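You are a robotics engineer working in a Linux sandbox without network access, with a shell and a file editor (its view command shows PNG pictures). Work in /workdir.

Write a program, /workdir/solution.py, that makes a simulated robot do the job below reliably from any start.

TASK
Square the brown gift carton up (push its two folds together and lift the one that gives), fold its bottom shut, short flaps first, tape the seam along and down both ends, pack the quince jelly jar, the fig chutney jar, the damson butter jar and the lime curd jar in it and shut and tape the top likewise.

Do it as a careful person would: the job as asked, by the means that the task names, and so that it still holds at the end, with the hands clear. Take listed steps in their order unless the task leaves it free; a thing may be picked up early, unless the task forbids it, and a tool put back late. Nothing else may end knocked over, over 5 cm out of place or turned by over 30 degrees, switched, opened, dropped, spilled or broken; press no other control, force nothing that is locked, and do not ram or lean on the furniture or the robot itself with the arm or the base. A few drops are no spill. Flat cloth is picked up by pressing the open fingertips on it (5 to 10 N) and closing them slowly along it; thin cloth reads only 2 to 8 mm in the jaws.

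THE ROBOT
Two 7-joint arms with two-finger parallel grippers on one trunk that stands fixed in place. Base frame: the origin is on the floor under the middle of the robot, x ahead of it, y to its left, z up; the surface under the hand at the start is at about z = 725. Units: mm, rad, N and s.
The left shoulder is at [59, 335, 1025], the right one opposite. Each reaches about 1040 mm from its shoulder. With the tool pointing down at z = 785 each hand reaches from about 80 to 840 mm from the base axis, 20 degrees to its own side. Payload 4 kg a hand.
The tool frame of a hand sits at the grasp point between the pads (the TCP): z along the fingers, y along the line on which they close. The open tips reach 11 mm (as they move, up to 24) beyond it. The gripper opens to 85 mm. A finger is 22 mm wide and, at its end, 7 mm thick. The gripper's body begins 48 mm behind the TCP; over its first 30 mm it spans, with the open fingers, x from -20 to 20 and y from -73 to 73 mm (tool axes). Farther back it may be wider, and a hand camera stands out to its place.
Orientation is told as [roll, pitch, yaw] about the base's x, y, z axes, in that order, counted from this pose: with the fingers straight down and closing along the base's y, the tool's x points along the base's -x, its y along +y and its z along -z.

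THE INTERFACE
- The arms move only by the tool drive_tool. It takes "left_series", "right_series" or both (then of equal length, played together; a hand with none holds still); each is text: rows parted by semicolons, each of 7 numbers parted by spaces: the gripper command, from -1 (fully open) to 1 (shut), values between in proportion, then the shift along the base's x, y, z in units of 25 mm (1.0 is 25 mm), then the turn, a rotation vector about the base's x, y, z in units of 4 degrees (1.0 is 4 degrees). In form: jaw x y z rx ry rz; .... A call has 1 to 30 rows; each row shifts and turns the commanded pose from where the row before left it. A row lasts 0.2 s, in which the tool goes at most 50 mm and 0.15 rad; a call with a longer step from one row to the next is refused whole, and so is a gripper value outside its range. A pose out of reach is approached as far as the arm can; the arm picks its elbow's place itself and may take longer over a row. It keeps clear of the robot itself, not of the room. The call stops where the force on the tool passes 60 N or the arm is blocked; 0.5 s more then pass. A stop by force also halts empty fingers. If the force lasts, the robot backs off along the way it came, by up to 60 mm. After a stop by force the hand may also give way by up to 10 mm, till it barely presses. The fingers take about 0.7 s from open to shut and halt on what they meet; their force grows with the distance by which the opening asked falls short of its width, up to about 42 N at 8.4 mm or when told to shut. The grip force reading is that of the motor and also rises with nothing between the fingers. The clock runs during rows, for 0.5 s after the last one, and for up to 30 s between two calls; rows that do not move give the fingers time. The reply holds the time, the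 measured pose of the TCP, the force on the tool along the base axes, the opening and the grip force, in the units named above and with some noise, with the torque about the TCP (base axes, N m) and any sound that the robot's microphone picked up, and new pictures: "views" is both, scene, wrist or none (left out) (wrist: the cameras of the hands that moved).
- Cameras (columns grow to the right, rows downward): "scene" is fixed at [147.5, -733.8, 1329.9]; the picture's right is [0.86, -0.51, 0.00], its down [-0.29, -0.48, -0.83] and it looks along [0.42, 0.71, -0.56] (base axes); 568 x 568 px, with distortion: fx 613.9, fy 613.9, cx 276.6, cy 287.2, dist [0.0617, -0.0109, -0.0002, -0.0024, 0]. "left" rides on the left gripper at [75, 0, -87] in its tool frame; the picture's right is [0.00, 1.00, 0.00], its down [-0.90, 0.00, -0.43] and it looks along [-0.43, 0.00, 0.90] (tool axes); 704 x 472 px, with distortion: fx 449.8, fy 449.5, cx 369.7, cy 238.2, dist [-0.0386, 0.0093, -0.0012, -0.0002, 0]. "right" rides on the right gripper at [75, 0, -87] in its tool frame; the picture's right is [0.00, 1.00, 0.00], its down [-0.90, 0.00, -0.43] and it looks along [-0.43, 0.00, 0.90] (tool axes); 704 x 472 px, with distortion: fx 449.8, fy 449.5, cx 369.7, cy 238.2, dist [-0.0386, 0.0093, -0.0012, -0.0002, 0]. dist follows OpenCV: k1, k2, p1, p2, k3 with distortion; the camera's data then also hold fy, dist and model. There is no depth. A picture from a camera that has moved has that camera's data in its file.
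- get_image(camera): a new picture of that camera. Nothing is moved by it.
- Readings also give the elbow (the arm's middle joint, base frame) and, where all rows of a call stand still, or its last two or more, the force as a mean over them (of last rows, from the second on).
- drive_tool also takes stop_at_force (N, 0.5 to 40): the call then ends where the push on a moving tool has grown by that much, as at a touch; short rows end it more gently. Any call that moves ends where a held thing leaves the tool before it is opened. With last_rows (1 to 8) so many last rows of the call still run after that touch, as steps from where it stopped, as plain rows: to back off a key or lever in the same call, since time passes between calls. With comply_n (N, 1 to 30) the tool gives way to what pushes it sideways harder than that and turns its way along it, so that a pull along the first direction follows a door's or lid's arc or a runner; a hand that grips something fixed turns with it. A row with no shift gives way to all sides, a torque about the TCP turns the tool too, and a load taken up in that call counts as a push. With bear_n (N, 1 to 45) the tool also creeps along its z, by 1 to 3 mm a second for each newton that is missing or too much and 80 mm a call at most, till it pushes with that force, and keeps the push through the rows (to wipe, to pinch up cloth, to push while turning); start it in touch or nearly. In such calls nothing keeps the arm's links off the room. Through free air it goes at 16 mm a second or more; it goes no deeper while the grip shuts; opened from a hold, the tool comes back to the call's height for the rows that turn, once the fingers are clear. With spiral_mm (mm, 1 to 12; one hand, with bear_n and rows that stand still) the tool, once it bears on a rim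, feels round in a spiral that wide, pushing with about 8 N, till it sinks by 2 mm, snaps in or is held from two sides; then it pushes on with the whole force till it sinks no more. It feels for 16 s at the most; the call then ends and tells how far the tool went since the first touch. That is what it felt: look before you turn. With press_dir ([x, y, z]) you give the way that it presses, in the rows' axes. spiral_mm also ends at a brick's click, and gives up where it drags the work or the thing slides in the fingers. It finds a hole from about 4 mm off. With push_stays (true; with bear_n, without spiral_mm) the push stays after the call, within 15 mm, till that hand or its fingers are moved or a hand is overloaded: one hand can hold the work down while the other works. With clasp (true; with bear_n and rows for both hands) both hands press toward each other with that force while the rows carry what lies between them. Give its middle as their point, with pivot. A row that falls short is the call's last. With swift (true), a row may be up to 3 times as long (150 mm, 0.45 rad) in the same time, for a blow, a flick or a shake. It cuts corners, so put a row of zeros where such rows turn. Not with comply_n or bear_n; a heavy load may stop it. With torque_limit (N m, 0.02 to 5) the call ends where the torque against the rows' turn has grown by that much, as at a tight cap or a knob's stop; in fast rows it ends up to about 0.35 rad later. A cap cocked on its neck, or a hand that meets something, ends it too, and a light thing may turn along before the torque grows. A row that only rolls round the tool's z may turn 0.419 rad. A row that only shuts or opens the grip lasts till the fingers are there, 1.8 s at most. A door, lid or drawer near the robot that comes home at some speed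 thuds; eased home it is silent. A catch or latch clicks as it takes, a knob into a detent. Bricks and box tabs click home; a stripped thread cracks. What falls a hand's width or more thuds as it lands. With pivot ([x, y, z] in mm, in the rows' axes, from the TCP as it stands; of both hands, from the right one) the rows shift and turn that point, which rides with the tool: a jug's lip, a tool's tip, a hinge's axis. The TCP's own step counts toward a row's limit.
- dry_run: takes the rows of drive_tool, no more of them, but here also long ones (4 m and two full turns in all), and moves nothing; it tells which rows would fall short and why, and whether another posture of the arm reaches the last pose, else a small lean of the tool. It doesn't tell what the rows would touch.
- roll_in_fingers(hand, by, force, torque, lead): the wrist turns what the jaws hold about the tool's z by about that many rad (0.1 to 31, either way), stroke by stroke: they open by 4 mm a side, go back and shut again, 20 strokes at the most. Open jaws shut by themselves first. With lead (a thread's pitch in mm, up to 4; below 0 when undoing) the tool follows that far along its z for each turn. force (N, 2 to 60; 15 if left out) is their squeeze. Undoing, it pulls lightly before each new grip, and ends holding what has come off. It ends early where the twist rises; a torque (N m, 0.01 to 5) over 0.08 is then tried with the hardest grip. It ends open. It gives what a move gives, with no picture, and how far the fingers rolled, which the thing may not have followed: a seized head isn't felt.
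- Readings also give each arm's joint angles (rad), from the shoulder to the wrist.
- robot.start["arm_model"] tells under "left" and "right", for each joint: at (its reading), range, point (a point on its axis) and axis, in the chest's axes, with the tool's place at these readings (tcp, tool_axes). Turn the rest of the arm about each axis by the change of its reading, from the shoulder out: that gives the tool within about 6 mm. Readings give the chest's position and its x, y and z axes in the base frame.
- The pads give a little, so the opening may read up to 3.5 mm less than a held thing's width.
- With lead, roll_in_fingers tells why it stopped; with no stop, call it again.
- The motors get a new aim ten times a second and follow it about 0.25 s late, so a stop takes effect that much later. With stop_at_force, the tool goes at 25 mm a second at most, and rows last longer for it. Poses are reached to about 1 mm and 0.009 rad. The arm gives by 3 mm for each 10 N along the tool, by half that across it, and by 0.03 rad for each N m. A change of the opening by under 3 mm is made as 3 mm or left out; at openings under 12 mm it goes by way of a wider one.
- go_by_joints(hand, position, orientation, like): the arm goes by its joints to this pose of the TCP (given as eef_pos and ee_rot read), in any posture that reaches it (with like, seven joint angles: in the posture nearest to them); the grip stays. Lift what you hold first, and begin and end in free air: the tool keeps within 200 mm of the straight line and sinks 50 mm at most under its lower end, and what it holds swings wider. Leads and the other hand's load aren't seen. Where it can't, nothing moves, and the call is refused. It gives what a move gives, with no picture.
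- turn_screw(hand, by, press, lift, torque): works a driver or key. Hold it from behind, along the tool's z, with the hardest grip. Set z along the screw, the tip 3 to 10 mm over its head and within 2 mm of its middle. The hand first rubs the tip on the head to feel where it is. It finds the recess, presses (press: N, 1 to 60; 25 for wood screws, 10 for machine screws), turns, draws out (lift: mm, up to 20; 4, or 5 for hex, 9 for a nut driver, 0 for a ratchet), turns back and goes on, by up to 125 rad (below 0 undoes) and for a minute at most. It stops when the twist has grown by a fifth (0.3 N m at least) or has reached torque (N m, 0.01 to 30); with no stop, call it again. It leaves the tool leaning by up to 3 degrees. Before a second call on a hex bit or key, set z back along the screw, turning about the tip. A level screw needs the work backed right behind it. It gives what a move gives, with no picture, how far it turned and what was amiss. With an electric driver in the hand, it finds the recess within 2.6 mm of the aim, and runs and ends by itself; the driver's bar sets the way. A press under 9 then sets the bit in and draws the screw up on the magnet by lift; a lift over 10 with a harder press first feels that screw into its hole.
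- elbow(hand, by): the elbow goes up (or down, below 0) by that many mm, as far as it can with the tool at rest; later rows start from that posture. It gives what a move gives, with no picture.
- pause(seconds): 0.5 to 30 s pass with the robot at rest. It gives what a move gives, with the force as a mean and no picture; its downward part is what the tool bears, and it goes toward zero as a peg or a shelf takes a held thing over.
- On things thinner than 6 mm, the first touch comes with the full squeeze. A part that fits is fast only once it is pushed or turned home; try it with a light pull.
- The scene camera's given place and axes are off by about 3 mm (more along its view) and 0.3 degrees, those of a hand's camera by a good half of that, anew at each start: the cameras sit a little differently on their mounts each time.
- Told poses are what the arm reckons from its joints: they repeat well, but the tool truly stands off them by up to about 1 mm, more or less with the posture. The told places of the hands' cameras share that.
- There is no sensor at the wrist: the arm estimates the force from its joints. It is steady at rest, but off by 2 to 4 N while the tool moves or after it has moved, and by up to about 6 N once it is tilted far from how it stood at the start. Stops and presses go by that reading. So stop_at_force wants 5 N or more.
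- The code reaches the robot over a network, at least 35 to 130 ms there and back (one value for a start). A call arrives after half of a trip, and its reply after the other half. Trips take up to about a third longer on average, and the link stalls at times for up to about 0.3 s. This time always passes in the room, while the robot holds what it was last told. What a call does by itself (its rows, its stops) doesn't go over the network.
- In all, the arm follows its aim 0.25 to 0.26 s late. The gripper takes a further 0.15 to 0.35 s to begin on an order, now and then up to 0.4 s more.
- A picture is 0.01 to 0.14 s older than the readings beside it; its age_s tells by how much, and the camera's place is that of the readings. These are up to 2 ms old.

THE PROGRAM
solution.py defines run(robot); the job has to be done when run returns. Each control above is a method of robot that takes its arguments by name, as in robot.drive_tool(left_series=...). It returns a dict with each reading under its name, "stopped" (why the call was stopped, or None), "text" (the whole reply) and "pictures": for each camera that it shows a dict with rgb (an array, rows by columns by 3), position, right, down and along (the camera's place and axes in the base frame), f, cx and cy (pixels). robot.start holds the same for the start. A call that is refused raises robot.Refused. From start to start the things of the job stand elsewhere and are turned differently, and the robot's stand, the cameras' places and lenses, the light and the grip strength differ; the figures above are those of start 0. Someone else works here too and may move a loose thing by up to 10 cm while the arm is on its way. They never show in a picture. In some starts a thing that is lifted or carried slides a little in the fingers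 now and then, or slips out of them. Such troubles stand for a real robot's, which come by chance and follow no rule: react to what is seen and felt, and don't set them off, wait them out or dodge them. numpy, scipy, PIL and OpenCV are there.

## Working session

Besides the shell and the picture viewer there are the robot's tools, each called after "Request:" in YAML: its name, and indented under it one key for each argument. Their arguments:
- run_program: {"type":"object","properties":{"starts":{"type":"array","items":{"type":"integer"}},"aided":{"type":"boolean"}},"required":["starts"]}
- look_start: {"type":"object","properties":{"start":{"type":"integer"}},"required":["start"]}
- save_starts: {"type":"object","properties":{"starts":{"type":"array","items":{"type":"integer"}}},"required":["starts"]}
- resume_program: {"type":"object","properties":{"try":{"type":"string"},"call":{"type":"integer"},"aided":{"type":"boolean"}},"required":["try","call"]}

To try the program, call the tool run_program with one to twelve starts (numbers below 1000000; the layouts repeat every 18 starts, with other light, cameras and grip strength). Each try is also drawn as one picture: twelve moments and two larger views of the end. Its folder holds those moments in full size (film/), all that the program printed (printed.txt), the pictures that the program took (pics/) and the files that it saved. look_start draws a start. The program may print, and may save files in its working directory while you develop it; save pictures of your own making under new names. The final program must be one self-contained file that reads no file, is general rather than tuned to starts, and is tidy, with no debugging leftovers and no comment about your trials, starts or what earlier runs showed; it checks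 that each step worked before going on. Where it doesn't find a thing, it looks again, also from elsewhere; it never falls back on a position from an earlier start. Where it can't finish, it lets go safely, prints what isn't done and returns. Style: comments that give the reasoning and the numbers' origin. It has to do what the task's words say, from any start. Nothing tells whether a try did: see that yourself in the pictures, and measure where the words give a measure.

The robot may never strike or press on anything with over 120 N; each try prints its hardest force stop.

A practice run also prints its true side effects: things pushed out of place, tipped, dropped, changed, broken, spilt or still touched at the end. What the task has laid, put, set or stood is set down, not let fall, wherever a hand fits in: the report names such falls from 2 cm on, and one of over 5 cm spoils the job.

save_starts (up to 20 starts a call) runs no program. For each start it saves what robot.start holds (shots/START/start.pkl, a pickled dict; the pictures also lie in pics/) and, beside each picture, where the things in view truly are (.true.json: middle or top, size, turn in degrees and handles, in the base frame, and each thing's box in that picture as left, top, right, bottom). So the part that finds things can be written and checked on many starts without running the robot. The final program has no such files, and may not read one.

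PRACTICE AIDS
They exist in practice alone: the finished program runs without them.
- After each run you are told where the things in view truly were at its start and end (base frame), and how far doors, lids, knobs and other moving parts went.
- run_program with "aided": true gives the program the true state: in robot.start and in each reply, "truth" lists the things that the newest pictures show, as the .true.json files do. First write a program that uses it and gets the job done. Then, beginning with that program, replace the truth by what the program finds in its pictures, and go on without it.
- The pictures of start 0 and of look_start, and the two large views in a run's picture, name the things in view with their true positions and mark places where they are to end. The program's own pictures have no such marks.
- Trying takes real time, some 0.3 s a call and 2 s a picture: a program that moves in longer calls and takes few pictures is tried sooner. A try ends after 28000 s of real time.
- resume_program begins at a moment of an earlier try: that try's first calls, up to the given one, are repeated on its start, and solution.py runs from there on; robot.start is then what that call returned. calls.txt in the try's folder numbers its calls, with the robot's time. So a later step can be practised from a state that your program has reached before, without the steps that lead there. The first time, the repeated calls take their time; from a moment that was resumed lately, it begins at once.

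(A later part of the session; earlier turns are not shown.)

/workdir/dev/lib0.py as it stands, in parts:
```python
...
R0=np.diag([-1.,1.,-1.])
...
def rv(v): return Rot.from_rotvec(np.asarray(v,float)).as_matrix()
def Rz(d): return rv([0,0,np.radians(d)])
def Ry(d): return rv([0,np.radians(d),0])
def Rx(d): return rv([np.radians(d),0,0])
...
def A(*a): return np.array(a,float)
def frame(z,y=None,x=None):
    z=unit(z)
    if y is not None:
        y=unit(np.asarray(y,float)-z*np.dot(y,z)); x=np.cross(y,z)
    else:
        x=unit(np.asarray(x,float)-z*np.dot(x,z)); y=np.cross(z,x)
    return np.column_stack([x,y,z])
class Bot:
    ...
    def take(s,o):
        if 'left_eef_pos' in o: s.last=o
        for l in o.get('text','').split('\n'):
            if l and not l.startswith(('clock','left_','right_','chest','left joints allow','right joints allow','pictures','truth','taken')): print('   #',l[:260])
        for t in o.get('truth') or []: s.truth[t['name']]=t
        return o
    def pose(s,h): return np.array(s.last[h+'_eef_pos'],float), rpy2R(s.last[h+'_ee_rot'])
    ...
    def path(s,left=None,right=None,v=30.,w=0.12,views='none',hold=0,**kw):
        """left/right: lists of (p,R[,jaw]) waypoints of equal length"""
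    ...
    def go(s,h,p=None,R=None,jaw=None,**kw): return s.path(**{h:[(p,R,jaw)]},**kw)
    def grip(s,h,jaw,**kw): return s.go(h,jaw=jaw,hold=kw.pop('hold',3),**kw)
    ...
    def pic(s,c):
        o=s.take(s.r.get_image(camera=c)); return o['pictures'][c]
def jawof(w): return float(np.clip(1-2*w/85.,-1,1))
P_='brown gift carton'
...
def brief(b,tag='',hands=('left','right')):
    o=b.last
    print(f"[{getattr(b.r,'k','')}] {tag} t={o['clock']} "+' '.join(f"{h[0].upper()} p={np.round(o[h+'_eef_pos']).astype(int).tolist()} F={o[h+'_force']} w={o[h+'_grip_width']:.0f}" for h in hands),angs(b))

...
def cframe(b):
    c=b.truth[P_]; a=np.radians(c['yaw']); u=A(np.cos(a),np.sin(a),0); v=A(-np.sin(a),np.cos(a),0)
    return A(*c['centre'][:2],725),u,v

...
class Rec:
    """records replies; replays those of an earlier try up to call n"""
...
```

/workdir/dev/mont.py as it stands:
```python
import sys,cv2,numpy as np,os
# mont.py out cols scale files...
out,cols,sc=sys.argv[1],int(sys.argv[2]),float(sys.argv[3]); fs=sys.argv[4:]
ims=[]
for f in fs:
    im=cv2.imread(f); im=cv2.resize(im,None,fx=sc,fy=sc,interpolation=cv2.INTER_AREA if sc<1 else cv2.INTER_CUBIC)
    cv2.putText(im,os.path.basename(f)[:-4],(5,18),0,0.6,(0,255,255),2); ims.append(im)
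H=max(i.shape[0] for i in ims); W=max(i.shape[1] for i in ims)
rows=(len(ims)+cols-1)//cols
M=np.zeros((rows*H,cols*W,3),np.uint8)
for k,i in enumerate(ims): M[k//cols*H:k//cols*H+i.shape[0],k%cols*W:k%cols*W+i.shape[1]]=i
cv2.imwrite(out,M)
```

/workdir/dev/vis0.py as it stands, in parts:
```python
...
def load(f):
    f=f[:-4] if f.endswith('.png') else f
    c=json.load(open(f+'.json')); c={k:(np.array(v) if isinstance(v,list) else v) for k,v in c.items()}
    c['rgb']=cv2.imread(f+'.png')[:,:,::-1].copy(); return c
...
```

```bash
cd /workdir/dev; cat > e5.py <<'EOF'
def run(robot):
    b=Bot(Rec(robot)); t0=time.time(); print(os.getcwd())
    O,u,v=cframe(b)
    # edge: tool point (sx*11,0,24)
    def PLp(pt,lean=10):
        R=rv(v*np.radians(-lean))@frame(-Z,x=u); return (pt-R@A(11,0,24),R,1)
    def PRp(pt,lean=10):
        R=rv(v*np.radians(lean))@frame(-Z,x=-u); return (pt-R@A(11,0,24),R,1)
    a=O+u*-95+Z*4.3; c=O+u*235+Z*5
    b.path(left=[PLp(a-u*6+Z*100),PLp(a-u*6)],right=[PRp(c+u*6+Z*100),PRp(c+u*6)],views='none'); brief(b,'down')
    for s in (3,5):
        b.path(left=[PLp(a+u*s)],right=[PRp(c-u*s)],v=2,hold=2); brief(b,'push')
    for h in [5,10,15]:
        du=330-np.sqrt(330**2-h*h)
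        b.path(left=[PLp(a+u*(s+du)+Z*h)],right=[PRp(c-u*s)],v=3,hold=2); brief(b,f'lift{h}')
    while b.truth[P_+' left wall']['now']<3.5 and s<14:
        s+=1.5
        b.path(left=[PLp(a+u*(s+du)+Z*h)],right=[PRp(c-u*s)],v=3,hold=2); brief(b,f'more{s}')
    B=O+u*95+Z*3.5
    def PL(th,sq=3):
        t=np.radians(th); r=190-sq
        return PLp(B-u*(r*np.cos(t))+Z*(r*np.sin(t)),10+th*0.2)
    def PR(lean): return PRp(c-u*3+Z*22*(np.sin(np.radians(lean))-np.sin(np.radians(10))),lean)
    for th in [15,25,35,45,55,65,75,85,90]:
        b.path(left=[PL(th)],right=[PR(10+max(0,th-25)*0.6)],v=8,hold=2); brief(b,f'th{th}')
    b.pic('scene')
    b.go('left',PL(90)[0]-u*60+Z*30,v=8); brief(b,'rel')
    b.take(b.r.pause(seconds=3)); brief(b,'wait')
    b.pic('scene')
    print(time.time()-t0)
EOF
cat lib0.py e5.py > ../solution.py
```

```text
(no output)
```

Request:
run_program:
  starts: [17]
  aided: true

```text
start 17: the program ran to its end; ended at 41 s after 25 calls; force stops 0; side effects: pc carton back is still touched; pc carton left is still touched; picture: runs/009_start17/film.png
truly, at the start (base frame, mm): brown gift carton middle [478.0, -160.0, 727.0], turned -97.0 degrees; quince jelly jar middle [424.0, 155.0, 760.0], turned -123.0 degrees; brown gift carton inside top [436.0, -154.0, 798.0], turned -97.0 degrees; fig chutney jar middle [393.0, 75.0, 760.0], turned -114.0 degrees; damson butter jar middle [508.0, 123.0, 760.0], turned -105.0 degrees; lime curd jar middle [476.0, 42.0, 760.0], turned -96.0 degrees; yellow jar tray middle [450.0, 99.0, 731.0], turned -111.0 degrees; brown gift carton back wall middle [460.0, -298.0, 736.0], turned to 178.0 degrees (shut 90.0, open 0.0); brown gift carton left wall middle [481.0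, -135.0, 733.0], turned to 2.0 degrees (shut 90.0, open 0.0); brown gift carton left top flap middle [560.0, -145.0, 733.0], turned to 0.0 degrees (shut 90.0, open 0.0); brown gift carton back top flap middle [543.0, -309.0, 736.0], turned to 0.0 degrees (shut 90.0, open 0.0); brown gift carton front top flap middle [561.0, -171.0, 727.0], turned to 0.0 degrees (shut 90.0, open 0.0); brown gift carton right wall middle [457.0, -324.0, 729.0], turned to 2.0 degrees (shut 90.0, open 0.0); brown gift carton right top flap middle [536.0, -334.0, 729.0], turned to -0.0 degrees (shut 90.0, open 0.0); brown gift carton left bottom flap middle [402.0, -124.0, 733.0], turned to 0.0 degrees (shut 90.0, open 0.0); brown gift carton back bottom flap middle [377.0, -288.0, 736.0], turned to 0.0 degrees (shut 90.0, open 0.0)
truly, at the end (base frame, mm): brown gift carton middle [470.0, -222.0, 853.0], turned -96.0 degrees; quince jelly jar middle [424.0, 155.0, 760.0], turned -123.0 degrees; fig chutney jar middle [393.0, 75.0, 760.0], turned -114.0 degrees; damson butter jar middle [508.0, 123.0, 760.0], turned -105.0 degrees; lime curd jar middle [476.0, 42.0, 760.0], turned -96.0 degrees; brown gift carton left wall middle [464.0, -263.0, 936.0], turned to 63.7 degrees (shut 90.0, open 0.0); brown gift carton back wall middle [452.0, -363.0, 835.0], turned to 116.3 degrees (shut 90.0, open 0.0); brown gift carton left top flap middle [544.0, -274.0, 937.0], turned to 0.0 degrees (shut 90.0, open 0.0); brown gift carton left bottom flap middle [385.0, -253.0, 936.0], turned to 0.0 degrees (shut 90.0, open 0.0); brown gift carton back top flap middle [535.0, -374.0, 836.0], turned to 0.0 degrees (shut 90.0, open 0.0); brown gift carton back bottom flap middle [369.0, -352.0,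 835.0], turned to 0.0 degrees (shut 90.0, open 0.0); brown gift carton front top flap middle [553.0, -233.0, 854.0], turned to -0.0 degrees (shut 90.0, open 0.0); brown gift carton front bottom flap middle [387.0, -211.0, 853.0], turned to -0.0 degrees (shut 90.0, open 0.0); red tape gun middle [485.0, -568.0, 754.0], turned 10.0 degrees; yellow jar tray middle [450.0, 99.0, 731.0], turned -111.0 degrees; parcel leaflet middle [839.0, -294.0, 858.0], turned -72.0 degrees
truly, parts that move: brown gift carton back wall turns from 90 (shut) to 0 (open) degrees: 178 at the start, 82.3 to 178 on the way, 116.3 at the end; brown gift carton left wall turns from 90 (shut) to 0 (open) degrees: 2 at the start, 2 to 97.7 on the way, 63.7 at the end; brown gift carton left top flap turns from 90 (shut) to 0 (open) degrees: 0 at the start, 0 to 0 on the way, 0 at the end; brown gift carton back top flap turns from 90 (shut) to 0 (open) degrees: 0 at the start, 0 to 0 on the way, 0 at the end; brown gift carton front top flap turns from 90 (shut) to 0 (open) degrees: 0 at the start, 0 to 0 on the way, -0 at the end; brown gift carton right wall turns from 90 (shut) to 0 (open) degrees: 2 at the start, 2 to 97.7 on the way, 97.7 at the end; brown gift carton right top flap turns from 90 (shut) to 0 (open) degrees: -0 at the start, -0 to 0.1 on the way, 0.1 at the end; brown gift carton left bottom flap turns from 90 (shut) to 0 (open) degrees: 0 at the start, 0 to 0 on the way, 0 at the end
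=178 b:0,-0,0,0 t:0,-0,0,0 
[11] more12.5 t=17.5 L p=[494, -52, 764] F=[1.4, 14.9, -0.6] w=0 R p=[449, -406, 752] F=[-1.4, -14.8, 0.7] w=0 c=[480.0, -159.0, 736.0] yaw=-98.0 tilt=2 LW=2 RW=2 BW=178 b:0,-0,0,0 t:0,-0,0,0 
[12] more14.0 t=18.6 L p=[495, -52, 763] F=[2.2, 17.5, 1.0] w=0 R p=[450, -406, 752] F=[-2.0, -17.3, 0.8] w=0 c=[481.0, -159.0, 735.0] yaw=-98.0 tilt=2 LW=2 RW=2 BW=178 b:0,-0,0,0 t:0,-0,0,0 
[13] th15 t=20.6 L p=[493, -56, 798] F=[1.5, 6.9, 0.3] w=0 R p=[448, -409, 752] F=[-0.6, -4.7, 1.6] w=0 c=[478.0, -163.0, 761.0] yaw=-98.0 tilt=8 LW=2 RW=2 BW=178 b:0,-0,0,0 t:0,-0,0,0 
[14] th25 t=22.4 L p=[493, -64, 828] F=[0.8, 11.5, 0.9] w=0 R p=[448, -411, 752] F=[-0.2, -8.6, 1.3] w=0 c=[479.0, -169.0, 783.0] yaw=-98.0 tilt=14 LW=2 RW=2 BW=178 b:0,-0,0,0 t:0,-0,-0,0 
[15] th35 t=24.1 L p=[489, -84, 856] F=[1.1, 6.5, 0.7] w=0 R p=[448, -410, 752] F=[0.0, -3.9, 1.3] w=0 c=[477.0, -176.0, 781.0] yaw=-97.0 tilt=35 LW=38 RW=38 BW=142 b:0,0,0,0 t:0,-0,-0,0 
[16] th45 t=25.9 L p=[487, -104, 881] F=[0.7, 4.3, 0.3] w=0 R p=[448, -412, 752] F=[0.4, -3.8, 1.7] w=0 c=[476.0, -186.0, 794.0] yaw=-98.0 tilt=45 LW=48 RW=48 BW=132 b:0,0,0,0 t:0,-0,-0,0 
[17] th55 t=27.7 L p=[484, -128, 902] F=[0.8, 3.3, 2.6] w=0 R p=[448, -413, 752] F=[-0.1, -2.2, 1.6] w=0 c=[474.0, -199.0, 805.0] yaw=-98.0 tilt=55 LW=59 RW=59 BW=121 b:0,0,0,0 t:0,0,-0,0 
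[18] th65 t=29.4 L p=[481, -156, 918] F=[1.6, 4.7, 2.8] w=0 R p=[447, -414, 752] F=[0.4, -2.0, 1.6] w=0 c=[473.0, -212.0, 814.0] yaw=-98.0 tilt=65 LW=70 RW=70 BW=110 b:0,0,0,0 t:0,0,-0,0 
[19] th75 t=31.2 L p=[476, -186, 930] F=[0.9, 2.6, 2.7] w=0 R p=[448, -415, 752] F=[-0.1, 0.1, 1.5] w=0 c=[471.0, -228.0, 820.0] yaw=-98.0 tilt=75 LW=82 RW=82 BW=98 b:0,0,0,0 t:0,0,-0,0 
[20] th85 t=32.9 L p=[472, -218, 935] F=[-0.1, 4.1, 4.2] w=0 R p=[447, -416, 751] F=[-0.8, -1.6, 1.1] w=0 c=[469.0, -244.0, 823.0] yaw=-98.0 tilt=86 LW=92 RW=92 BW=88 b:0,0,0,0 t:0,0,-0,0 
[21] th90 t=34.5 L p=[470, -235, 935] F=[1.2, 2.9, 3.3] w=0 R p=[447, -416, 750] F=[0.2, -1.4, 2.1] w=0 c=[467.0, -252.0, 823.0] yaw=82.0 tilt=91 LW=98 RW=98 BW=82 b:0,0,0,0 t:0,0,-0,0 
[23] rel t=36.9 L p=[476, -174, 962] F=[-0.1, 1.3, -1.3] w=0 R p=[447, -416, 750] F=[0.2, 0.6, 1.9] w=0 c=[470.0, -222.0, 854.0] yaw=-96.0 tilt=72 LW=64 RW=98 BW=116 b:0,0,-0,0 t:0,0,-0,0 
[24] wait t=40.5 L p=[476, -174, 962] F=[-0.1, 1.8, -0.9] w=0 R p=[447, -416, 750] F=[0.1, 0.4, 1.9] w=0 c=[470.0, -222.0, 853.0] yaw=-96.0 tilt=72 LW=64 RW=98 BW=116 b:0,0,-0,0 t:0,0,-0,0 
77.1524338722229
```

```bash
cd /workdir; head -12 runs/009_start17/printed.txt | cut -c1-150;  python3 dev/mont.py tmp/m.png 2 1 $(ls runs/009_start17/pics/*scene.png | tail -2)
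```

```text
/workdir/runs/009_start17
[1] down t=4.5 L p=[493, -45, 751] F=[0.5, 0.4, 0.1] w=0 R p=[448, -415, 752] F=[1.3, 1.5, 0.5] w=0 c=[478.0, -160.0, 727.0] yaw=-97.0 tilt=0 LW=2 RW=
[2] push t=6.4 L p=[493, -52, 751] F=[1.0, 5.5, 0.6] w=0 R p=[448, -408, 752] F=[0.6, -2.7, 0.5] w=0 c=[479.0, -160.0, 727.0] yaw=-97.0 tilt=0 LW=2 RW
[3] push t=7.6 L p=[493, -52, 751] F=[1.4, 8.7, 1.8] w=0 R p=[448, -408, 753] F=[0.1, -5.7, -0.1] w=0 c=[479.0, -160.0, 727.0] yaw=-97.0 tilt=0 LW=2 R
[4] lift5 t=9.0 L p=[493, -52, 754] F=[3.1, 7.3, 0.1] w=0 R p=[448, -407, 752] F=[0.4, -4.9, -0.2] w=0 c=[479.0, -160.0, 729.0] yaw=-97.0 tilt=1 LW=2 
[5] lift10 t=10.3 L p=[494, -52, 760] F=[1.8, 6.3, -0.4] w=0 R p=[448, -407, 752] F=[0.4, -4.9, -0.3] w=0 c=[479.0, -160.0, 734.0] yaw=-97.0 tilt=2 LW
[6] lift15 t=11.7 L p=[493, -52, 765] F=[1.6, 6.9, -0.5] w=0 R p=[448, -408, 752] F=[0.4, -5.4, -0.2] w=0 c=[479.0, -160.0, 737.0] yaw=-97.0 tilt=2 LW
[7] more6.5 t=12.8 L p=[494, -52, 765] F=[1.2, 8.4, -0.8] w=0 R p=[449, -407, 752] F=[0.0, -7.2, 0.0] w=0 c=[479.0, -160.0, 737.0] yaw=-97.0 tilt=2 LW
[8] more8.0 t=14.0 L p=[494, -52, 764] F=[1.0, 9.9, 0.3] w=0 R p=[448, -407, 752] F=[-1.0, -9.0, 0.6] w=0 c=[479.0, -160.0, 736.0] yaw=-98.0 tilt=2 LW
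[9] more9.5 t=15.2 L p=[494, -52, 764] F=[1.1, 11.6, 0.4] w=0 R p=[449, -407, 752] F=[-1.3, -10.7, 0.4] w=0 c=[479.0, -160.0, 736.0] yaw=-97.0 tilt=2 
[10] more11.0 t=16.3 L p=[494, -52, 764] F=[2.5, 14.1, 0.1] w=0 R p=[449, -406, 753] F=[-0.8, -13.2, 0.7] w=0 c=[480.0, -159.0, 736.0] yaw=-98.0 tilt=
[11] more12.5 t=17.5 L p=[494, -52, 764] F=[1.4, 14.9, -0.6] w=0 R p=[449, -406, 752] F=[-1.4, -14.8, 0.7] w=0 c=[480.0, -159.0, 736.0] yaw=-98.0 tilt
```

View /workdir/tmp/m.png

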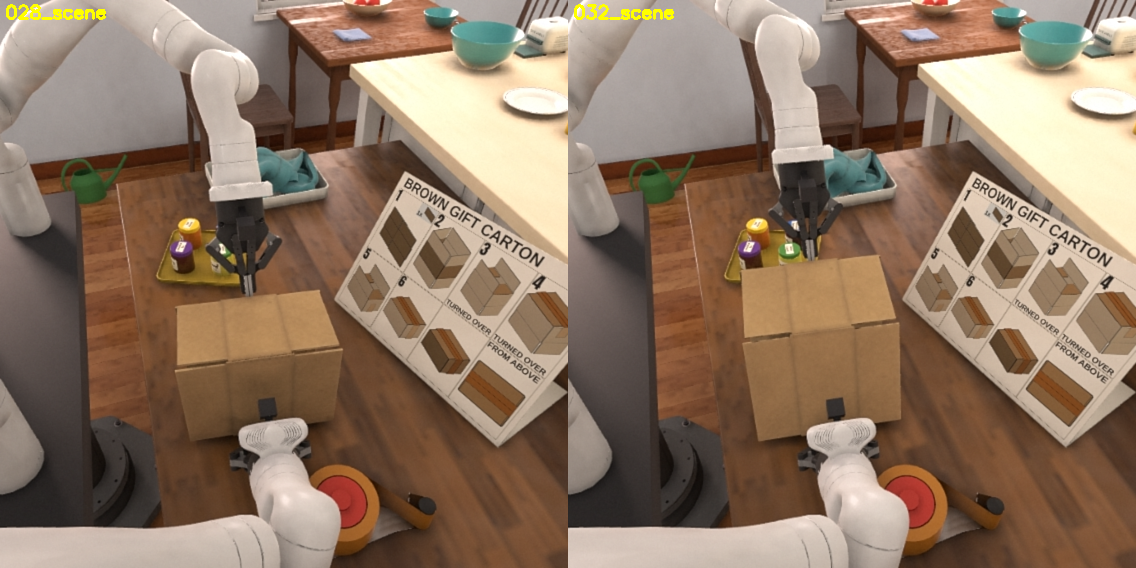

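```bash
cd /workdir/dev; python3 - <<'EOF'
s=open('e5.py').read()
s=s.replace("Rec(robot)","Rec(robot,'009_start17',21)")
i=s.index("    b.pic('scene')")
s=s[:i]+'''    def arc(t0,t1,sq=3,r0=0):
        n=max(1,int(abs(t1-t0)/4)); return [PL(t,sq) for t in np.linspace(t0,t1,n+1)[1:]]
    def PL(th,sq=3):
        t=np.radians(th); r=190-sq
        return PLp(B-u*(r*np.cos(t))+Z*(r*np.sin(t)),10+min(th,90)*0.2-max(0,th-90)*0.4)
    b.path(left=arc(90,35),v=14); brief(b,'back to 35')
    b.path(left=arc(35,95),v=14); brief(b,'95')
    b.go('right',PR(49)[0]+u*70+Z*130); brief(b,'right away')
    for tg in (110,125,140):
        b.path(left=arc(95,tg,4),v=14,hold=2); brief(b,f'to {tg}')
        b.path(left=arc(tg,95,4),v=14,hold=2); brief(b,f'back to 95')
        b.path(left=arc(95,65,4),v=14,hold=2); brief(b,f'back to 65')
        b.path(left=arc(65,95,4),v=14,hold=2); brief(b,f'95')
    b.pic('scene'); brief(b)
'''
open('e6.py','w').write(s)
EOF
cat lib0.py e6.py > ../solution.py
```

```text
(no output)
```

Request:
resume_program:
  try: "009_start17"
  call: 21
  aided: true

```text
start 17: the program crashed; ended at 67 s after 12 calls; force stops 0; side effects: none; picture: runs/010_start17/film.png
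truly, at the start (base frame, mm): brown gift carton middle [478.0, -160.0, 727.0], turned -97.0 degrees; quince jelly jar middle [424.0, 155.0, 760.0], turned -123.0 degrees; brown gift carton inside top [436.0, -154.0, 798.0], turned -97.0 degrees; fig chutney jar middle [393.0, 75.0, 760.0], turned -114.0 degrees; damson butter jar middle [508.0, 123.0, 760.0], turned -105.0 degrees; lime curd jar middle [476.0, 42.0, 760.0], turned -96.0 degrees; yellow jar tray middle [450.0, 99.0, 731.0], turned -111.0 degrees; brown gift carton back wall middle [460.0, -298.0, 736.0], turned to 178.0 degrees (shut 90.0, open 0.0); brown gift carton left wall middle [481.0, -135.0, 733.0], turned to 2.0 degrees (shut 90.0, open 0.0); brown gift carton left top flap middle [560.0, -145.0, 733.0], turned to 0.0 degrees (shut 90.0, open 0.0); brown gift carton back top flap middle [543.0, -309.0, 736.0], turned to 0.0 degrees (shut 90.0, open 0.0); brown gift carton front top flap middle [561.0, -171.0, 727.0], turned to 0.0 degrees (shut 90.0, open 0.0); brown gift carton right wall middle [457.0, -324.0, 729.0], turned to 2.0 degrees (shut 90.0, open 0.0); brown gift carton right top flap middle [536.0, -334.0, 729.0], turned to -0.0 degrees (shut 90.0, open 0.0); brown gift carton left bottom flap middle [402.0, -124.0, 733.0], turned to 0.0 degrees (shut 90.0, open 0.0); brown gift carton back bottom flap middle [377.0, -288.0, 736.0], turned to 0.0 degrees (shut 90.0, open 0.0)
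truly, at the end (base frame, mm): brown gift carton middle [464.0, -281.0, 799.0], turned -97.0 degrees; quince jelly jar middle [424.0, 155.0, 760.0], turned -123.0 degrees; brown gift carton inside top [415.0, -330.0, 846.0], turned -97.0 degrees; fig chutney jar middle [393.0, 75.0, 760.0], turned -114.0 degrees; damson butter jar middle [508.0, 123.0, 760.0], turned -105.0 degrees; lime curd jar middle [476.0, 42.0, 760.0], turned -96.0 degrees; brown gift carton left wall middle [463.0, -290.0, 874.0], turned to 49.1 degrees (shut 90.0, open 0.0); brown gift carton left bottom flap middle [383.0, -280.0, 874.0], turned to 0.1 degrees (shut 90.0, open 0.0); brown gift carton left top flap middle [542.0, -300.0, 874.0], turned to 0.1 degrees (shut 90.0, open 0.0); brown gift carton back wall middle [446.0, -423.0, 802.0], turned to 130.9 degrees (shut 90.0, open 0.0); brown gift carton back top flap middle [529.0, -433.0, 802.0], turned to -0.0 degrees (shut 90.0, open 0.0); brown gift carton back bottom flap middle [363.0, -412.0, 802.0], turned to -0.0 degrees (shut 90.0, open 0.0); brown gift carton front bottom flap middle [381.0, -271.0, 799.0], turned to -0.0 degrees (shut 90.0, open 0.0); brown gift carton front top flap middle [547.0, -291.0, 799.0], turned to -0.0 degrees (shut 90.0, open 0.0); red tape gun middle [485.0, -568.0, 754.0], turned 10.0 degrees; parcel leaflet middle [839.0, -294.0, 858.0], turned -72.0 degrees
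truly, parts that move: brown gift carton back wall turns from 90 (shut) to 0 (open) degrees: 178 at the start, 69.2 to 178 on the way, 130.9 at the end; brown gift carton left wall turns from 90 (shut) to 0 (open) degrees: 2 at the start, 2 to 110.8 on the way, 49.1 at the end; brown gift carton left top flap turns from 90 (shut) to 0 (open) degrees: 0 at the start, 0 to 0.1 on the way, 0.1 at the end; brown gift carton back top flap turns from 90 (shut) to 0 (open) degrees: 0 at the start, 0 to 0 on the way, -0 at the end; brown gift carton front top flap turns from 90 (shut) to 0 (open) degrees: 0 at the start, 0 to 0 on the way, -0 at the end; brown gift carton right wall turns from 90 (shut) to 0 (open) degrees: 2 at the start, 2 to 110.8 on the way, 49.1 at the end; brown gift carton right top flap turns from 90 (shut) to 0 (open) degrees: -0 at the start, -0 to 0.1 on the way, 0.1 at the end; brown gift carton left bottom flap turns from 90 (shut) to 0 (open) degrees: 0 at the start, 0 to 0.1 on the way, 0.1 at the end
.0 tilt=96 LW=96 RW=96 BW=84 b:0,0,-0,-0 t:0,0,-0,-0 
[25] to 110 t=45.0 L p=[461, -301, 926] F=[0.5, 1.5, 3.5] w=0 R p=[438, -486, 880] F=[-0.2, 1.7, 1.3] w=0 c=[463.0, -284.0, 818.0] yaw=82.0 tilt=111 LW=111 RW=111 BW=69 b:0,0,-0,-0 t:0,0,-0,-0 
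[26] back to 95 t=47.1 L p=[467, -251, 931] F=[0.6, -1.4, -1.3] w=0 R p=[438, -486, 880] F=[-0.2, 2.0, 1.3] w=0 c=[464.0, -281.0, 799.0] yaw=-97.0 tilt=49 LW=49 RW=49 BW=131 b:0,0,-0,-0 t:0,0,-0,-0 
[27] back to 65 t=49.7 L p=[480, -158, 915] F=[-0.2, 0.8, 0.7] w=0 R p=[438, -485, 880] F=[-0.2, 2.0, 1.3] w=0 c=[464.0, -281.0, 799.0] yaw=-97.0 tilt=49 LW=49 RW=49 BW=131 b:0,0,-0,-0 t:0,0,-0,-0 
[28] 95 t=52.2 L p=[468, -250, 931] F=[0.7, -0.4, -0.1] w=0 R p=[438, -485, 881] F=[-0.1, 1.9, 1.4] w=0 c=[464.0, -281.0, 799.0] yaw=-97.0 tilt=49 LW=49 RW=49 BW=131 b:0,0,-0,-0 t:0,0,-0,-0 
   # left hand out of reach, approached as far as the arm can: row 14 (row 14: joint 4 at its end (1 is at the shoulder); short by 8.0 mm and 0.017 rad)
[29] to 125 t=55.6 L p=[456, -337, 905] F=[1.6, 0.4, -0.7] w=0 R p=[438, -485, 881] F=[-0.4, 1.5, 1.1] w=0 c=[464.0, -281.0, 799.0] yaw=-97.0 tilt=49 LW=49 RW=49 BW=131 b:0,0,-0,-0 t:0,0,-0,-0 
[30] back to 95 t=59.4 L p=[468, -243, 934] F=[1.4, -0.8, 0.4] w=0 R p=[438, -485, 881] F=[-0.5, 1.2, 1.4] w=0 c=[464.0, -281.0, 799.0] yaw=-97.0 tilt=49 LW=49 RW=49 BW=131 b:0,0,-0,-0 t:0,0,-0,-0 
[31] back to 65 t=61.9 L p=[479, -150, 918] F=[2.0, 0.0, -0.5] w=0 R p=[438, -485, 881] F=[-0.4, 1.2, 1.6] w=0 c=[464.0, -281.0, 799.0] yaw=-97.0 tilt=49 LW=49 RW=49 BW=131 b:0,0,-0,-0 t:0,0,-0,-0 
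[32] 95 t=64.5 L p=[468, -243, 934] F=[0.3, 0.8, -0.7] w=0 R p=[438, -485, 881] F=[-0.4, 1.2, 1.6] w=0 c=[464.0, -281.0, 799.0] yaw=-97.0 tilt=49 LW=49 RW=49 BW=131 b:0,0,-0,-0 t:0,0,-0,-0 
   # left hand out of reach, approached as far as the arm can: row 8 (row 8: joint 4 at its end (1 is at the shoulder); short by 7.0 mm and 0.017 rad)
Traceback (most recent call last):
  File "solution.py", line 151, in run
    b.path(left=arc(95,tg,4),v=14,hold=2); brief(b,f'to {tg}')
    ~~~~~~^^^^^^^^^^^^^^^^^^^^^^^^^^^^^^^
  File "solution.py", line 60, in path
    if e>20: raise RuntimeError(f'{h} short by {e:.0f}')
             ^^^^^^^^^^^^^^^^^^^^^^^^^^^^^^^^^^^^^^^^^^^
RuntimeError: left short by 54
```

```bash
cd /workdir; head -4 runs/010_start17/printed.txt | cut -c1-220; head -3 runs/010_start17/calls.txt; tail -2 runs/010_start17/calls.txt; tail -6 runs/009_start17/calls.txt
```

```text
[21] th90 t=34.5 L p=[470, -235, 935] F=[1.2, 2.9, 3.3] w=0 R p=[447, -416, 750] F=[0.2, -1.4, 2.1] w=0 c=[467.0, -252.0, 823.0] yaw=82.0 tilt=91 LW=98 RW=98 BW=82 b:0,0,0,0 t:0,0,-0,0 
[22] back to 35 t=37.7 L p=[490, -83, 857] F=[2.8, 3.1, 2.8] w=0 R p=[448, -416, 751] F=[0.9, -1.2, 2.1] w=0 c=[477.0, -176.0, 782.0] yaw=-97.0 tilt=35 LW=41 RW=41 BW=139 b:0,0,0,0 t:0,0,-0,0 
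[23] 95 t=41.2 L p=[468, -252, 936] F=[1.3, 1.5, 4.8] w=0 R p=[448, -416, 751] F=[0.4, -0.8, 1.8] w=0 c=[466.0, -261.0, 823.0] yaw=82.0 tilt=96 LW=103 RW=103 BW=77 b:0,0,0,0 t:0,0,-0,0 
[24] right away t=42.8 L p=[467, -252, 936] F=[0.4, 1.6, 5.1] w=0 R p=[438, -485, 881] F=[-0.1, 1.5, 1.1] w=0 c=[466.0, -261.0, 823.0] yaw=82.0 tilt=96 LW=96 RW=96 BW=84 b:0,0,-0,-0 t:0,0,-0,-0 
1 4.5 s drive_tool
2 6.4 s drive_tool
3 7.6 s drive_tool
32 64.5 s drive_tool
33 66.9 s drive_tool
20 32.9 s drive_tool
21 34.5 s drive_tool
22 34.6 s get_image
23 36.9 s drive_tool
24 40.5 s pause
25 40.6 s get_image
```

```bash
cd /workdir/dev; cat > kin0.py <<'EOF'
class Kin:
    def __init__(s,start,h):
        m=start['arm_model'][h]; C=np.array(start['chest axes']).T; c=np.array(start['chest position'])
        s.at=np.array(m['at']); s.lo,s.hi=np.array(m['range']).T
        s.pt=np.array(m['point'])@C.T+c; s.ax=np.array(m['axis'])@C.T; s.ax/=np.linalg.norm(s.ax,axis=1)[:,None]
        s.tcp=C@np.array(m['tcp'])+c; s.R=Rot.from_matrix(C@np.array(m['tool_axes']).T).as_matrix()
    def fk(s,q):
        R=np.eye(3); t=np.zeros(3); P=[]; X=[]
        for i in range(7):
            P.append(R@s.pt[i]+t); X.append(R@s.ax[i])
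            r=cv2.Rodrigues(s.ax[i]*(q[i]-s.at[i]))[0]; t=t+R@(s.pt[i]-r@s.pt[i]); R=R@r
        return R@s.tcp+t,R@s.R,np.array(P),np.array(X)
    def ik(s,p,R,q,it=60,mg=0.05):
        q=np.array(q,float)
        for _ in range(it):
            pp,RR,P,X=s.fk(q); e=np.r_[(p-pp)/300,cv2.Rodrigues(R@RR.T)[0].ravel()]
            if np.linalg.norm(e)<1e-3: return q,True
            J=np.vstack([np.cross(X,pp-P).T/300,X.T])
            d=J.T@np.linalg.solve(J@J.T+1e-3*np.eye(6),e)
            f=~(((q>=s.hi-mg)&(d>0))|((q<=s.lo+mg)&(d<0)))
            if not f.all(): J=J*f; d=J.T@np.linalg.solve(J@J.T+1e-3*np.eye(6),e)
            q=np.clip(q+d*min(1,0.4/max(1e-9,np.abs(d).max())),s.lo+mg,s.hi-mg)
        return q,False
EOF
cat > t1.py <<'EOF'
exec(open('/workdir/dev/lib0.py').read()); exec(open('/workdir/dev/kin0.py').read())
np.set_printoptions(precision=2,suppress=True,linewidth=150)
st=pickle.load(open('/workdir/shots/17/start.pkl','rb'))
K=Kin(st,'right'); q0=np.array(st['right_joint angles'])
print(K.fk(q0)[0],st['right_eef_pos'])
def follow(K,q,poses):
    p0,Ra=K.fk(q)[:2]
    for p,R in poses:
        dr=Rot.from_matrix(R@Ra.T).as_rotvec()
        for t in np.linspace(0,1,12)[1:]:
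            q,ok=K.ik(p0+(p-p0)*t,rv(dr*t)@Ra,q)
        print(ok,q,'elbow',K.fk(q)[2][3].round()); p0,Ra=p,R
    return q
# gun frame G: columns gun x,y,z.  tool = G@Rt
for slant in (0,30,45):
  Rt=Ry(-slant)@R0
  print('slant',slant)
  G0=Rz(10); pg=A(450,-590,754)
  def gunR(al,heading): # seam direction of travel 'heading'; al: angle of gun x below horizontal
    d=Rz(heading)@A(1,0,0); x=-d*np.cos(np.radians(al))-Z*np.sin(np.radians(al)); y=-d*np.sin(np.radians(al))+Z*np.cos(np.radians(al))
    return np.column_stack([x,y,np.cross(x,y)])
  P=[(pg,G0@Rt),(pg+Z*250,G0@Rt)]
  for al,x,z in[(30,560,880),(60,560,900),(60,370,900),(110,370,850)]:
    G=gunR(al,180); P.append((A(x,-200,z)+G@A(-185,33,0),G@Rt))
  follow(K,q0,P)
EOF
python3 t1.py
```

```text
[ 498.33 -217.02 1021.31] [498.4, -216.8, 1021.5]
slant 0
True [-1.18  1.09 -1.04  1.75  1.12  1.02  3.  ] elbow [ 194. -676. 1224.]
True [-1.25  1.09 -1.81  1.44  1.11  1.84  3.  ] elbow [ 164. -686. 1225.]
True [-1.21  1.82 -1.7   2.    0.38  0.84  2.32] elbow [ 192. -718.  927.]
True [-1.06  1.58 -1.71  1.74  0.09  0.9   1.92] elbow [ 254. -704. 1028.]
True [-1.43  1.58 -1.75  2.29  0.06  0.71  1.87] elbow [ 108. -748. 1026.]
True [-1.13  1.5  -1.41  1.85 -0.17  0.87  1.45] elbow [ 230. -714. 1060.]
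slant 30
True [-1.33  0.91 -0.65  2.1   1.38  0.03  2.89] elbow [ 132. -651. 1287.]
True [-1.67  1.18 -1.96  1.84  1.14  1.29  3.  ] elbow [   9. -713. 1192.]
True [-1.39  1.35 -1.57  2.43  0.66  0.12  1.89] elbow [ 121. -734. 1125.]
True [-1.18  1.13 -1.72  1.91  0.27  0.68  1.55] elbow [ 191. -685. 1210.]
True [-1.64  1.12 -2.04  2.37  0.16  0.61  1.47] elbow [  21. -704. 1215.]
True [-0.97  1.13 -1.4   1.66  0.02  1.12  1.15] elbow [ 264. -647. 1211.]
slant 45
True [-0.89  0.9   0.21  2.2   1.28 -0.93  3.  ] elbow [ 265. -590. 1284.]
True [-0.8   0.26  0.3   2.04  2.02 -0.94  2.  ] elbow [ 134. -414. 1430.]
False [-1.41  0.88 -1.46  2.48  1.26 -0.2   1.08] elbow [ 100. -647. 1298.]
True [-1.12  1.11 -1.94  1.94  0.84  0.82  0.9 ] elbow [ 210. -674. 1216.]
True [-1.53  1.08 -2.37  2.36  0.66  0.77  0.69] elbow [  60. -699. 1227.]
True [-0.85  1.21 -1.68  1.55  0.43  1.34  0.73] elbow [ 311. -631. 1178.]
```

```bash
cd /workdir/dev; cat >> lib0.py <<'EOF'
def gunR(al,heading=180):
    d=Rz(heading)@A(1,0,0); x=-d*np.cos(np.radians(al))-Z*np.sin(np.radians(al)); y=-d*np.sin(np.radians(al))+Z*np.cos(np.radians(al))
    return np.column_stack([x,y,np.cross(x,y)])
GRASP=A(-42,-18,0); ROLLER=A(141.3,-51,0)
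def gunpose(c,al,heading=180):
    G=gunR(al,heading); return (np.asarray(c,float)+G@(GRASP-ROLLER),G@R0)
def gbrief(b,tag):
    o=b.last; p,R=b.pose('right'); g=b.truth['red tape gun']; G=R@R0
    pc=p+G@(-GRASP)
    print(f"[{b.r.k}] {tag} t={o['clock']} roller={np.round(p+G@(ROLLER-GRASP),1).tolist()} F={o['right_force']} T={o['right_wrist_torque']} w={o['right_grip_width']} LF={o['left_force']} gunerr={np.round(G.T@(A(*g['centre'])-pc)).tolist()}")
EOF
cat > e7.py <<'EOF'
def run(robot):
    b=Bot(Rec(robot)); t0=time.time()
    O,u,v=cframe(b); g=b.truth['red tape gun']; G0=Rz(g['yaw']); pg=A(*g['centre'])+G0@GRASP
    RL=Rx(-45)@Rz(90)@R0; tip=A(450,-200,733+9); pl=tip-RL@A(0,0,24)
    b.path(right=[(pg+Z*100,G0@R0,jawof(50)),(pg,G0@R0)],left=[(pl+Z*150,RL,1),(pl+Z*10,RL)]); gbrief(b,'at')
    b.grip('right',1); gbrief(b,'grip')
    b.go('left',pl-Z*10,stop_at_force=10); gbrief(b,'left down')
    b.go('right',pg+Z*200,hold=3,views='scene'); gbrief(b,'lifted')
    y=-300
    b.go('right',*gunpose([540,y,800],45),hold=3,views='scene'); gbrief(b,'over')
    b.go('right',*gunpose([540,y,756],45),hold=3); gbrief(b,'near'); b.pic('left')
    for z in (748,745,742):
        b.go('right',*gunpose([540,y,z],45),hold=3); gbrief(b,f'z{z}')
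    for x in (520,490,460):
        b.go('right',*gunpose([x,y,742],45),v=8); gbrief(b,f'x{x}')
    b.pic('left'); b.pic('scene')
    b.go('right',*gunpose([440,y,770],45),v=8); gbrief(b,f'up')
    b.pic('left'); b.pic('scene')
    b.go('right',*gunpose([400,y,800],45),v=8); gbrief(b,f'up')
    b.pic('left'); b.pic('scene')
    print(b.truth.keys())
    print(time.time()-t0)
EOF
cat lib0.py e7.py > ../solution.py
```

```text
(no output)
```

Request:
run_program:
  starts: [15]
  aided: true

```text
start 15: the program ran to its end; ended at 30 s after 21 calls; force stops 0; side effects: pc carton left is still touched; pc gun is still touched; picture: runs/011_start15/film.png
truly, at the start (base frame, mm): brown gift carton middle [444.0, -229.0, 727.0], turned -91.0 degrees; quince jelly jar middle [600.0, -14.0, 760.0], turned 96.0 degrees; brown gift carton inside top [402.0, -228.0, 798.0], turned -91.0 degrees; fig chutney jar middle [574.0, 68.0, 760.0], turned 105.0 degrees; damson butter jar middle [514.0, -41.0, 760.0], turned 114.0 degrees; lime curd jar middle [488.0, 40.0, 760.0], turned 123.0 degrees; brown gift carton back wall middle [441.0, -369.0, 736.0], turned to 178.0 degrees (shut 90.0, open 0.0); brown gift carton left wall middle [444.0, -204.0, 733.0], turned to 2.0 degrees (shut 90.0, open 0.0); brown gift carton left top flap middle [524.0, -206.0, 733.0], turned to 0.0 degrees (shut 90.0, open 0.0); brown gift carton back top flap middle [524.0, -371.0, 736.0], turned to 0.0 degrees (shut 90.0, open 0.0); brown gift carton front top flap middle [528.0, -231.0, 727.0], turned to 0.0 degrees (shut 90.0, open 0.0); brown gift carton left bottom flap middle [365.0, -202.0, 733.0], turned to 0.0 degrees (shut 90.0, open 0.0); brown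 gift carton back bottom flap middle [357.0, -367.0, 736.0], turned to 0.0 degrees (shut 90.0, open 0.0); brown gift carton front bottom flap middle [360.0, -227.0, 727.0], turned to 0.0 degrees (shut 90.0, open 0.0); yellow jar tray middle [544.0, 13.0, 731.0], turned 108.0 degrees; red tape gun middle [417.0, -553.0, 754.0], turned -2.0 degrees
truly, at the end (base frame, mm): brown gift carton middle [444.0, -229.0, 727.0], turned -91.0 degrees; quince jelly jar middle [600.0, -14.0, 760.0], turned 96.0 degrees; brown gift carton inside top [402.0, -228.0, 798.0], turned -91.0 degrees; fig chutney jar middle [574.0, 68.0, 760.0], turned 105.0 degrees; damson butter jar middle [514.0, -41.0, 760.0], turned 114.0 degrees; lime curd jar middle [488.0, 40.0, 760.0], turned 123.0 degrees; brown gift carton left wall middle [445.0, -204.0, 733.0], turned to 2.0 degrees (shut 90.0, open 0.0); red tape gun middle [336.0, -300.0, 934.0], turned 0.0 degrees; brown gift carton left top flap middle [524.0, -206.0, 733.0], turned to 0.0 degrees (shut 90.0, open 0.0); brown gift carton left bottom flap middle [365.0, -202.0, 733.0], turned to 0.0 degrees (shut 90.0, open 0.0); brown gift carton front top flap middle [528.0, -231.0, 727.0], turned to 0.0 degrees (shut 90.0, open 0.0); brown gift carton front bottom flap middle [360.0, -227.0, 727.0], turned to 0.0 degrees (shut 90.0, open 0.0); brown gift carton back wall middle [441.0, -369.0, 736.0], turned to 178.0 degrees (shut 90.0, open 0.0); brown gift carton back top flap middle [525.0, -371.0, 735.0], turned to 0.5 degrees (shut 90.0, open 0.0); brown gift carton back bottom flap middle [357.0, -367.0, 736.0], turned to 0.0 degrees (shut 90.0, open 0.0); yellow jar tray middle [544.0, 13.0, 731.0], turned 108.0 degrees
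truly, parts that move: brown gift carton back wall turns from 90 (shut) to 0 (open) degrees: 178 at the start, 178 to 178 on the way, 178 at the end; brown gift carton left wall turns from 90 (shut) to 0 (open) degrees: 2 at the start, 2 to 2 on the way, 2 at the end; brown gift carton left top flap turns from 90 (shut) to 0 (open) degrees: 0 at the start, 0 to 0 on the way, 0 at the end; brown gift carton back top flap turns from 90 (shut) to 0 (open) degrees: 0 at the start, 0 to 0.6 on the way, 0.5 at the end; brown gift carton front top flap turns from 90 (shut) to 0 (open) degrees: 0 at the start, 0 to 0 on the way, 0 at the end; brown gift carton left bottom flap turns from 90 (shut) to 0 (open) degrees: 0 at the start, 0 to 0 on the way, 0 at the end; brown gift carton back bottom flap turns from 90 (shut) to 0 (open) degrees: 0 at the start, 0 to 0 on the way, 0 at the end; brown gift carton front bottom flap turns from 90 (shut) to 0 (open) degrees: 0 at the start, 0 to 0 on the way, 0 at the end
7, 2.3] T=[0.01, -0.2, 0.14] w=50.4 LF=[1.0, 1.6, 1.5] gunerr=[1.0, 0.0, 1.0]
[2] grip t=6.9 roller=[555.9, -608.8, 753.0] F=[-1.2, 1.0, 3.9] T=[0.08, -0.24, 0.23] w=22.0 LF=[1.9, 2.6, 1.4] gunerr=[1.0, -1.0, 1.0]
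   # stopped in row 1 (left hand): the force on the tool changed by as much as was asked; the commanded pose now lies on the row's line, as far along as the tool got
[3] left down t=8.5 roller=[555.8, -608.7, 753.0] F=[-1.0, 1.1, 3.4] T=[0.06, -0.07, 0.17] w=22.0 LF=[1.0, 3.1, 1.5] gunerr=[1.0, -1.0, 1.0]
[4] lifted t=11.1 roller=[555.8, -608.7, 953.4] F=[0.7, -1.1, -5.4] T=[0.15, 0.24, -0.04] w=22.0 LF=[0.8, 2.7, 1.7] gunerr=[2.0, 0.0, 1.0]
[5] over t=15.3 roller=[539.8, -300.3, 799.1] F=[2.3, -0.6, -5.2] T=[0.26, 0.27, 0.33] w=22.0 LF=[0.9, 2.8, 1.8] gunerr=[1.0, -0.0, -0.0]
[6] near t=16.9 roller=[540.0, -300.1, 754.9] F=[2.9, 0.1, -5.4] T=[0.13, 0.41, 0.38] w=22.0 LF=[0.8, 3.0, 1.9] gunerr=[1.0, 0.0, -0.0]
[8] z748 t=18.4 roller=[541.7, -299.8, 749.6] F=[2.8, -2.1, -2.0] T=[0.2, 0.09, 0.41] w=22.0 LF=[0.8, 3.0, 1.6] gunerr=[1.0, 0.0, 0.0]
[9] z745 t=19.8 roller=[542.7, -299.5, 749.2] F=[1.9, -2.5, 0.2] T=[0.43, -0.26, 0.41] w=22.0 LF=[1.1, 2.8, 1.4] gunerr=[1.0, 0.0, 0.0]
[10] z742 t=21.2 roller=[545.7, -299.3, 748.0] F=[3.7, -3.7, 3.6] T=[0.27, -0.6, 0.69] w=22.0 LF=[0.8, 3.0, 1.5] gunerr=[1.0, 0.0, 0.0]
[11] x520 t=22.4 roller=[525.8, -299.4, 748.0] F=[4.9, -1.1, 2.3] T=[0.38, -0.82, 0.75] w=22.0 LF=[0.6, 2.8, 1.4] gunerr=[1.0, -0.0, 0.0]
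[12] x490 t=23.8 roller=[496.1, -300.0, 748.0] F=[3.9, -2.4, 2.5] T=[0.34, -0.74, 0.5] w=22.0 LF=[0.6, 2.8, 1.5] gunerr=[1.0, 0.0, -0.0]
[13] x460 t=25.2 roller=[465.5, -299.6, 748.2] F=[3.8, -0.7, 5.3] T=[-0.17, -0.75, 0.55] w=22.0 LF=[0.7, 2.8, 1.5] gunerr=[1.0, -0.0, 0.0]
[16] up t=27.0 roller=[440.1, -299.8, 769.3] F=[3.0, -1.1, -7.1] T=[0.26, 0.28, 0.51] w=22.0 LF=[0.8, 3.0, 1.6] gunerr=[1.0, 1.0, 0.0]
[19] up t=29.3 roller=[400.1, -299.9, 799.4] F=[3.2, -0.3, -5.4] T=[0.17, 0.5, 0.57] w=22.0 LF=[0.6, 3.1, 1.9] gunerr=[1.0, -1.0, 0.0]
dict_keys(['brown gift carton', 'quince jelly jar', 'brown gift carton inside', 'fig chutney jar', 'damson butter jar', 'lime curd jar', 'brown gift carton back wall', 'brown gift carton left wall', 'brown gift carton left top flap', 'brown gift carton back top flap', 'brown gift carton front top flap', 'brown gift carton left bottom flap', 'brown gift carton back bottom flap', 'brown gift carton front bottom flap', 'yellow jar tray', 'red tape gun'])
54.439560651779175
```

```bash
cd /workdir; python3 dev/mont.py tmp/m.png 3 0.85 $(ls runs/011_start15/pics/*left.png | tail -3) $(ls runs/011_start15/pics/*scene.png | tail -3)
```

```text
(no output)
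```

View /workdir/tmp/m.png

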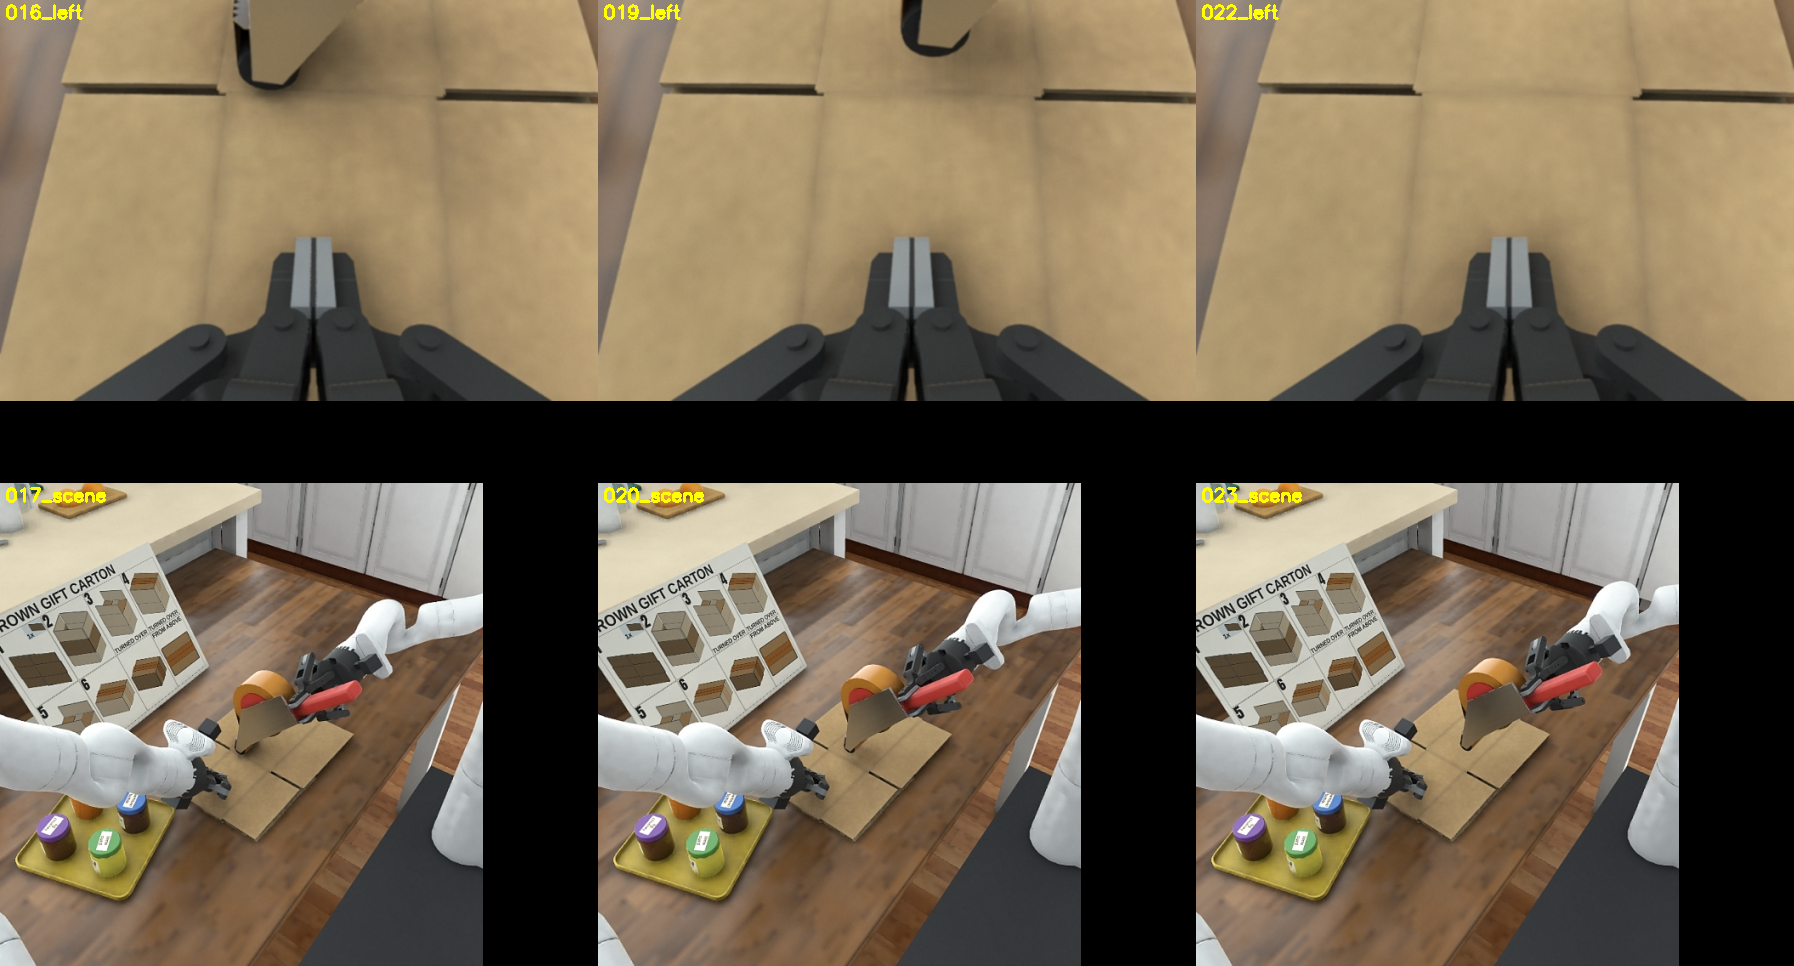

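```bash
cd /workdir/dev; python3 - <<'EOF'
s=open('e7.py').read()
s=s.replace("Rec(robot)","Rec(robot,'011_start15',6)")
i=s.index("; b.pic('left')")
s=s[:i]+'''
    y=-320
    for al,dz in ((45,14),(15,14),(90,4),(120,5)):
        b.go('right',*gunpose([490,y,765],al)); b.go('right',*gunpose([490,y,751],al)); gbrief(b,f'al{al} free')
        b.go('right',*gunpose([490,y,749-dz],al),v=3,hold=5); gbrief(b,f'press')
        b.go('right',*gunpose([430,y,749-dz],al),v=5); gbrief(b,f'roll')
        b.go('right',*gunpose([420,y,775],al),v=8); gbrief(b,f'up')
        b.pic('scene')
'''
open('e8.py','w').write(s)
EOF
cat lib0.py e8.py > ../solution.py
```

```text
(no output)
```

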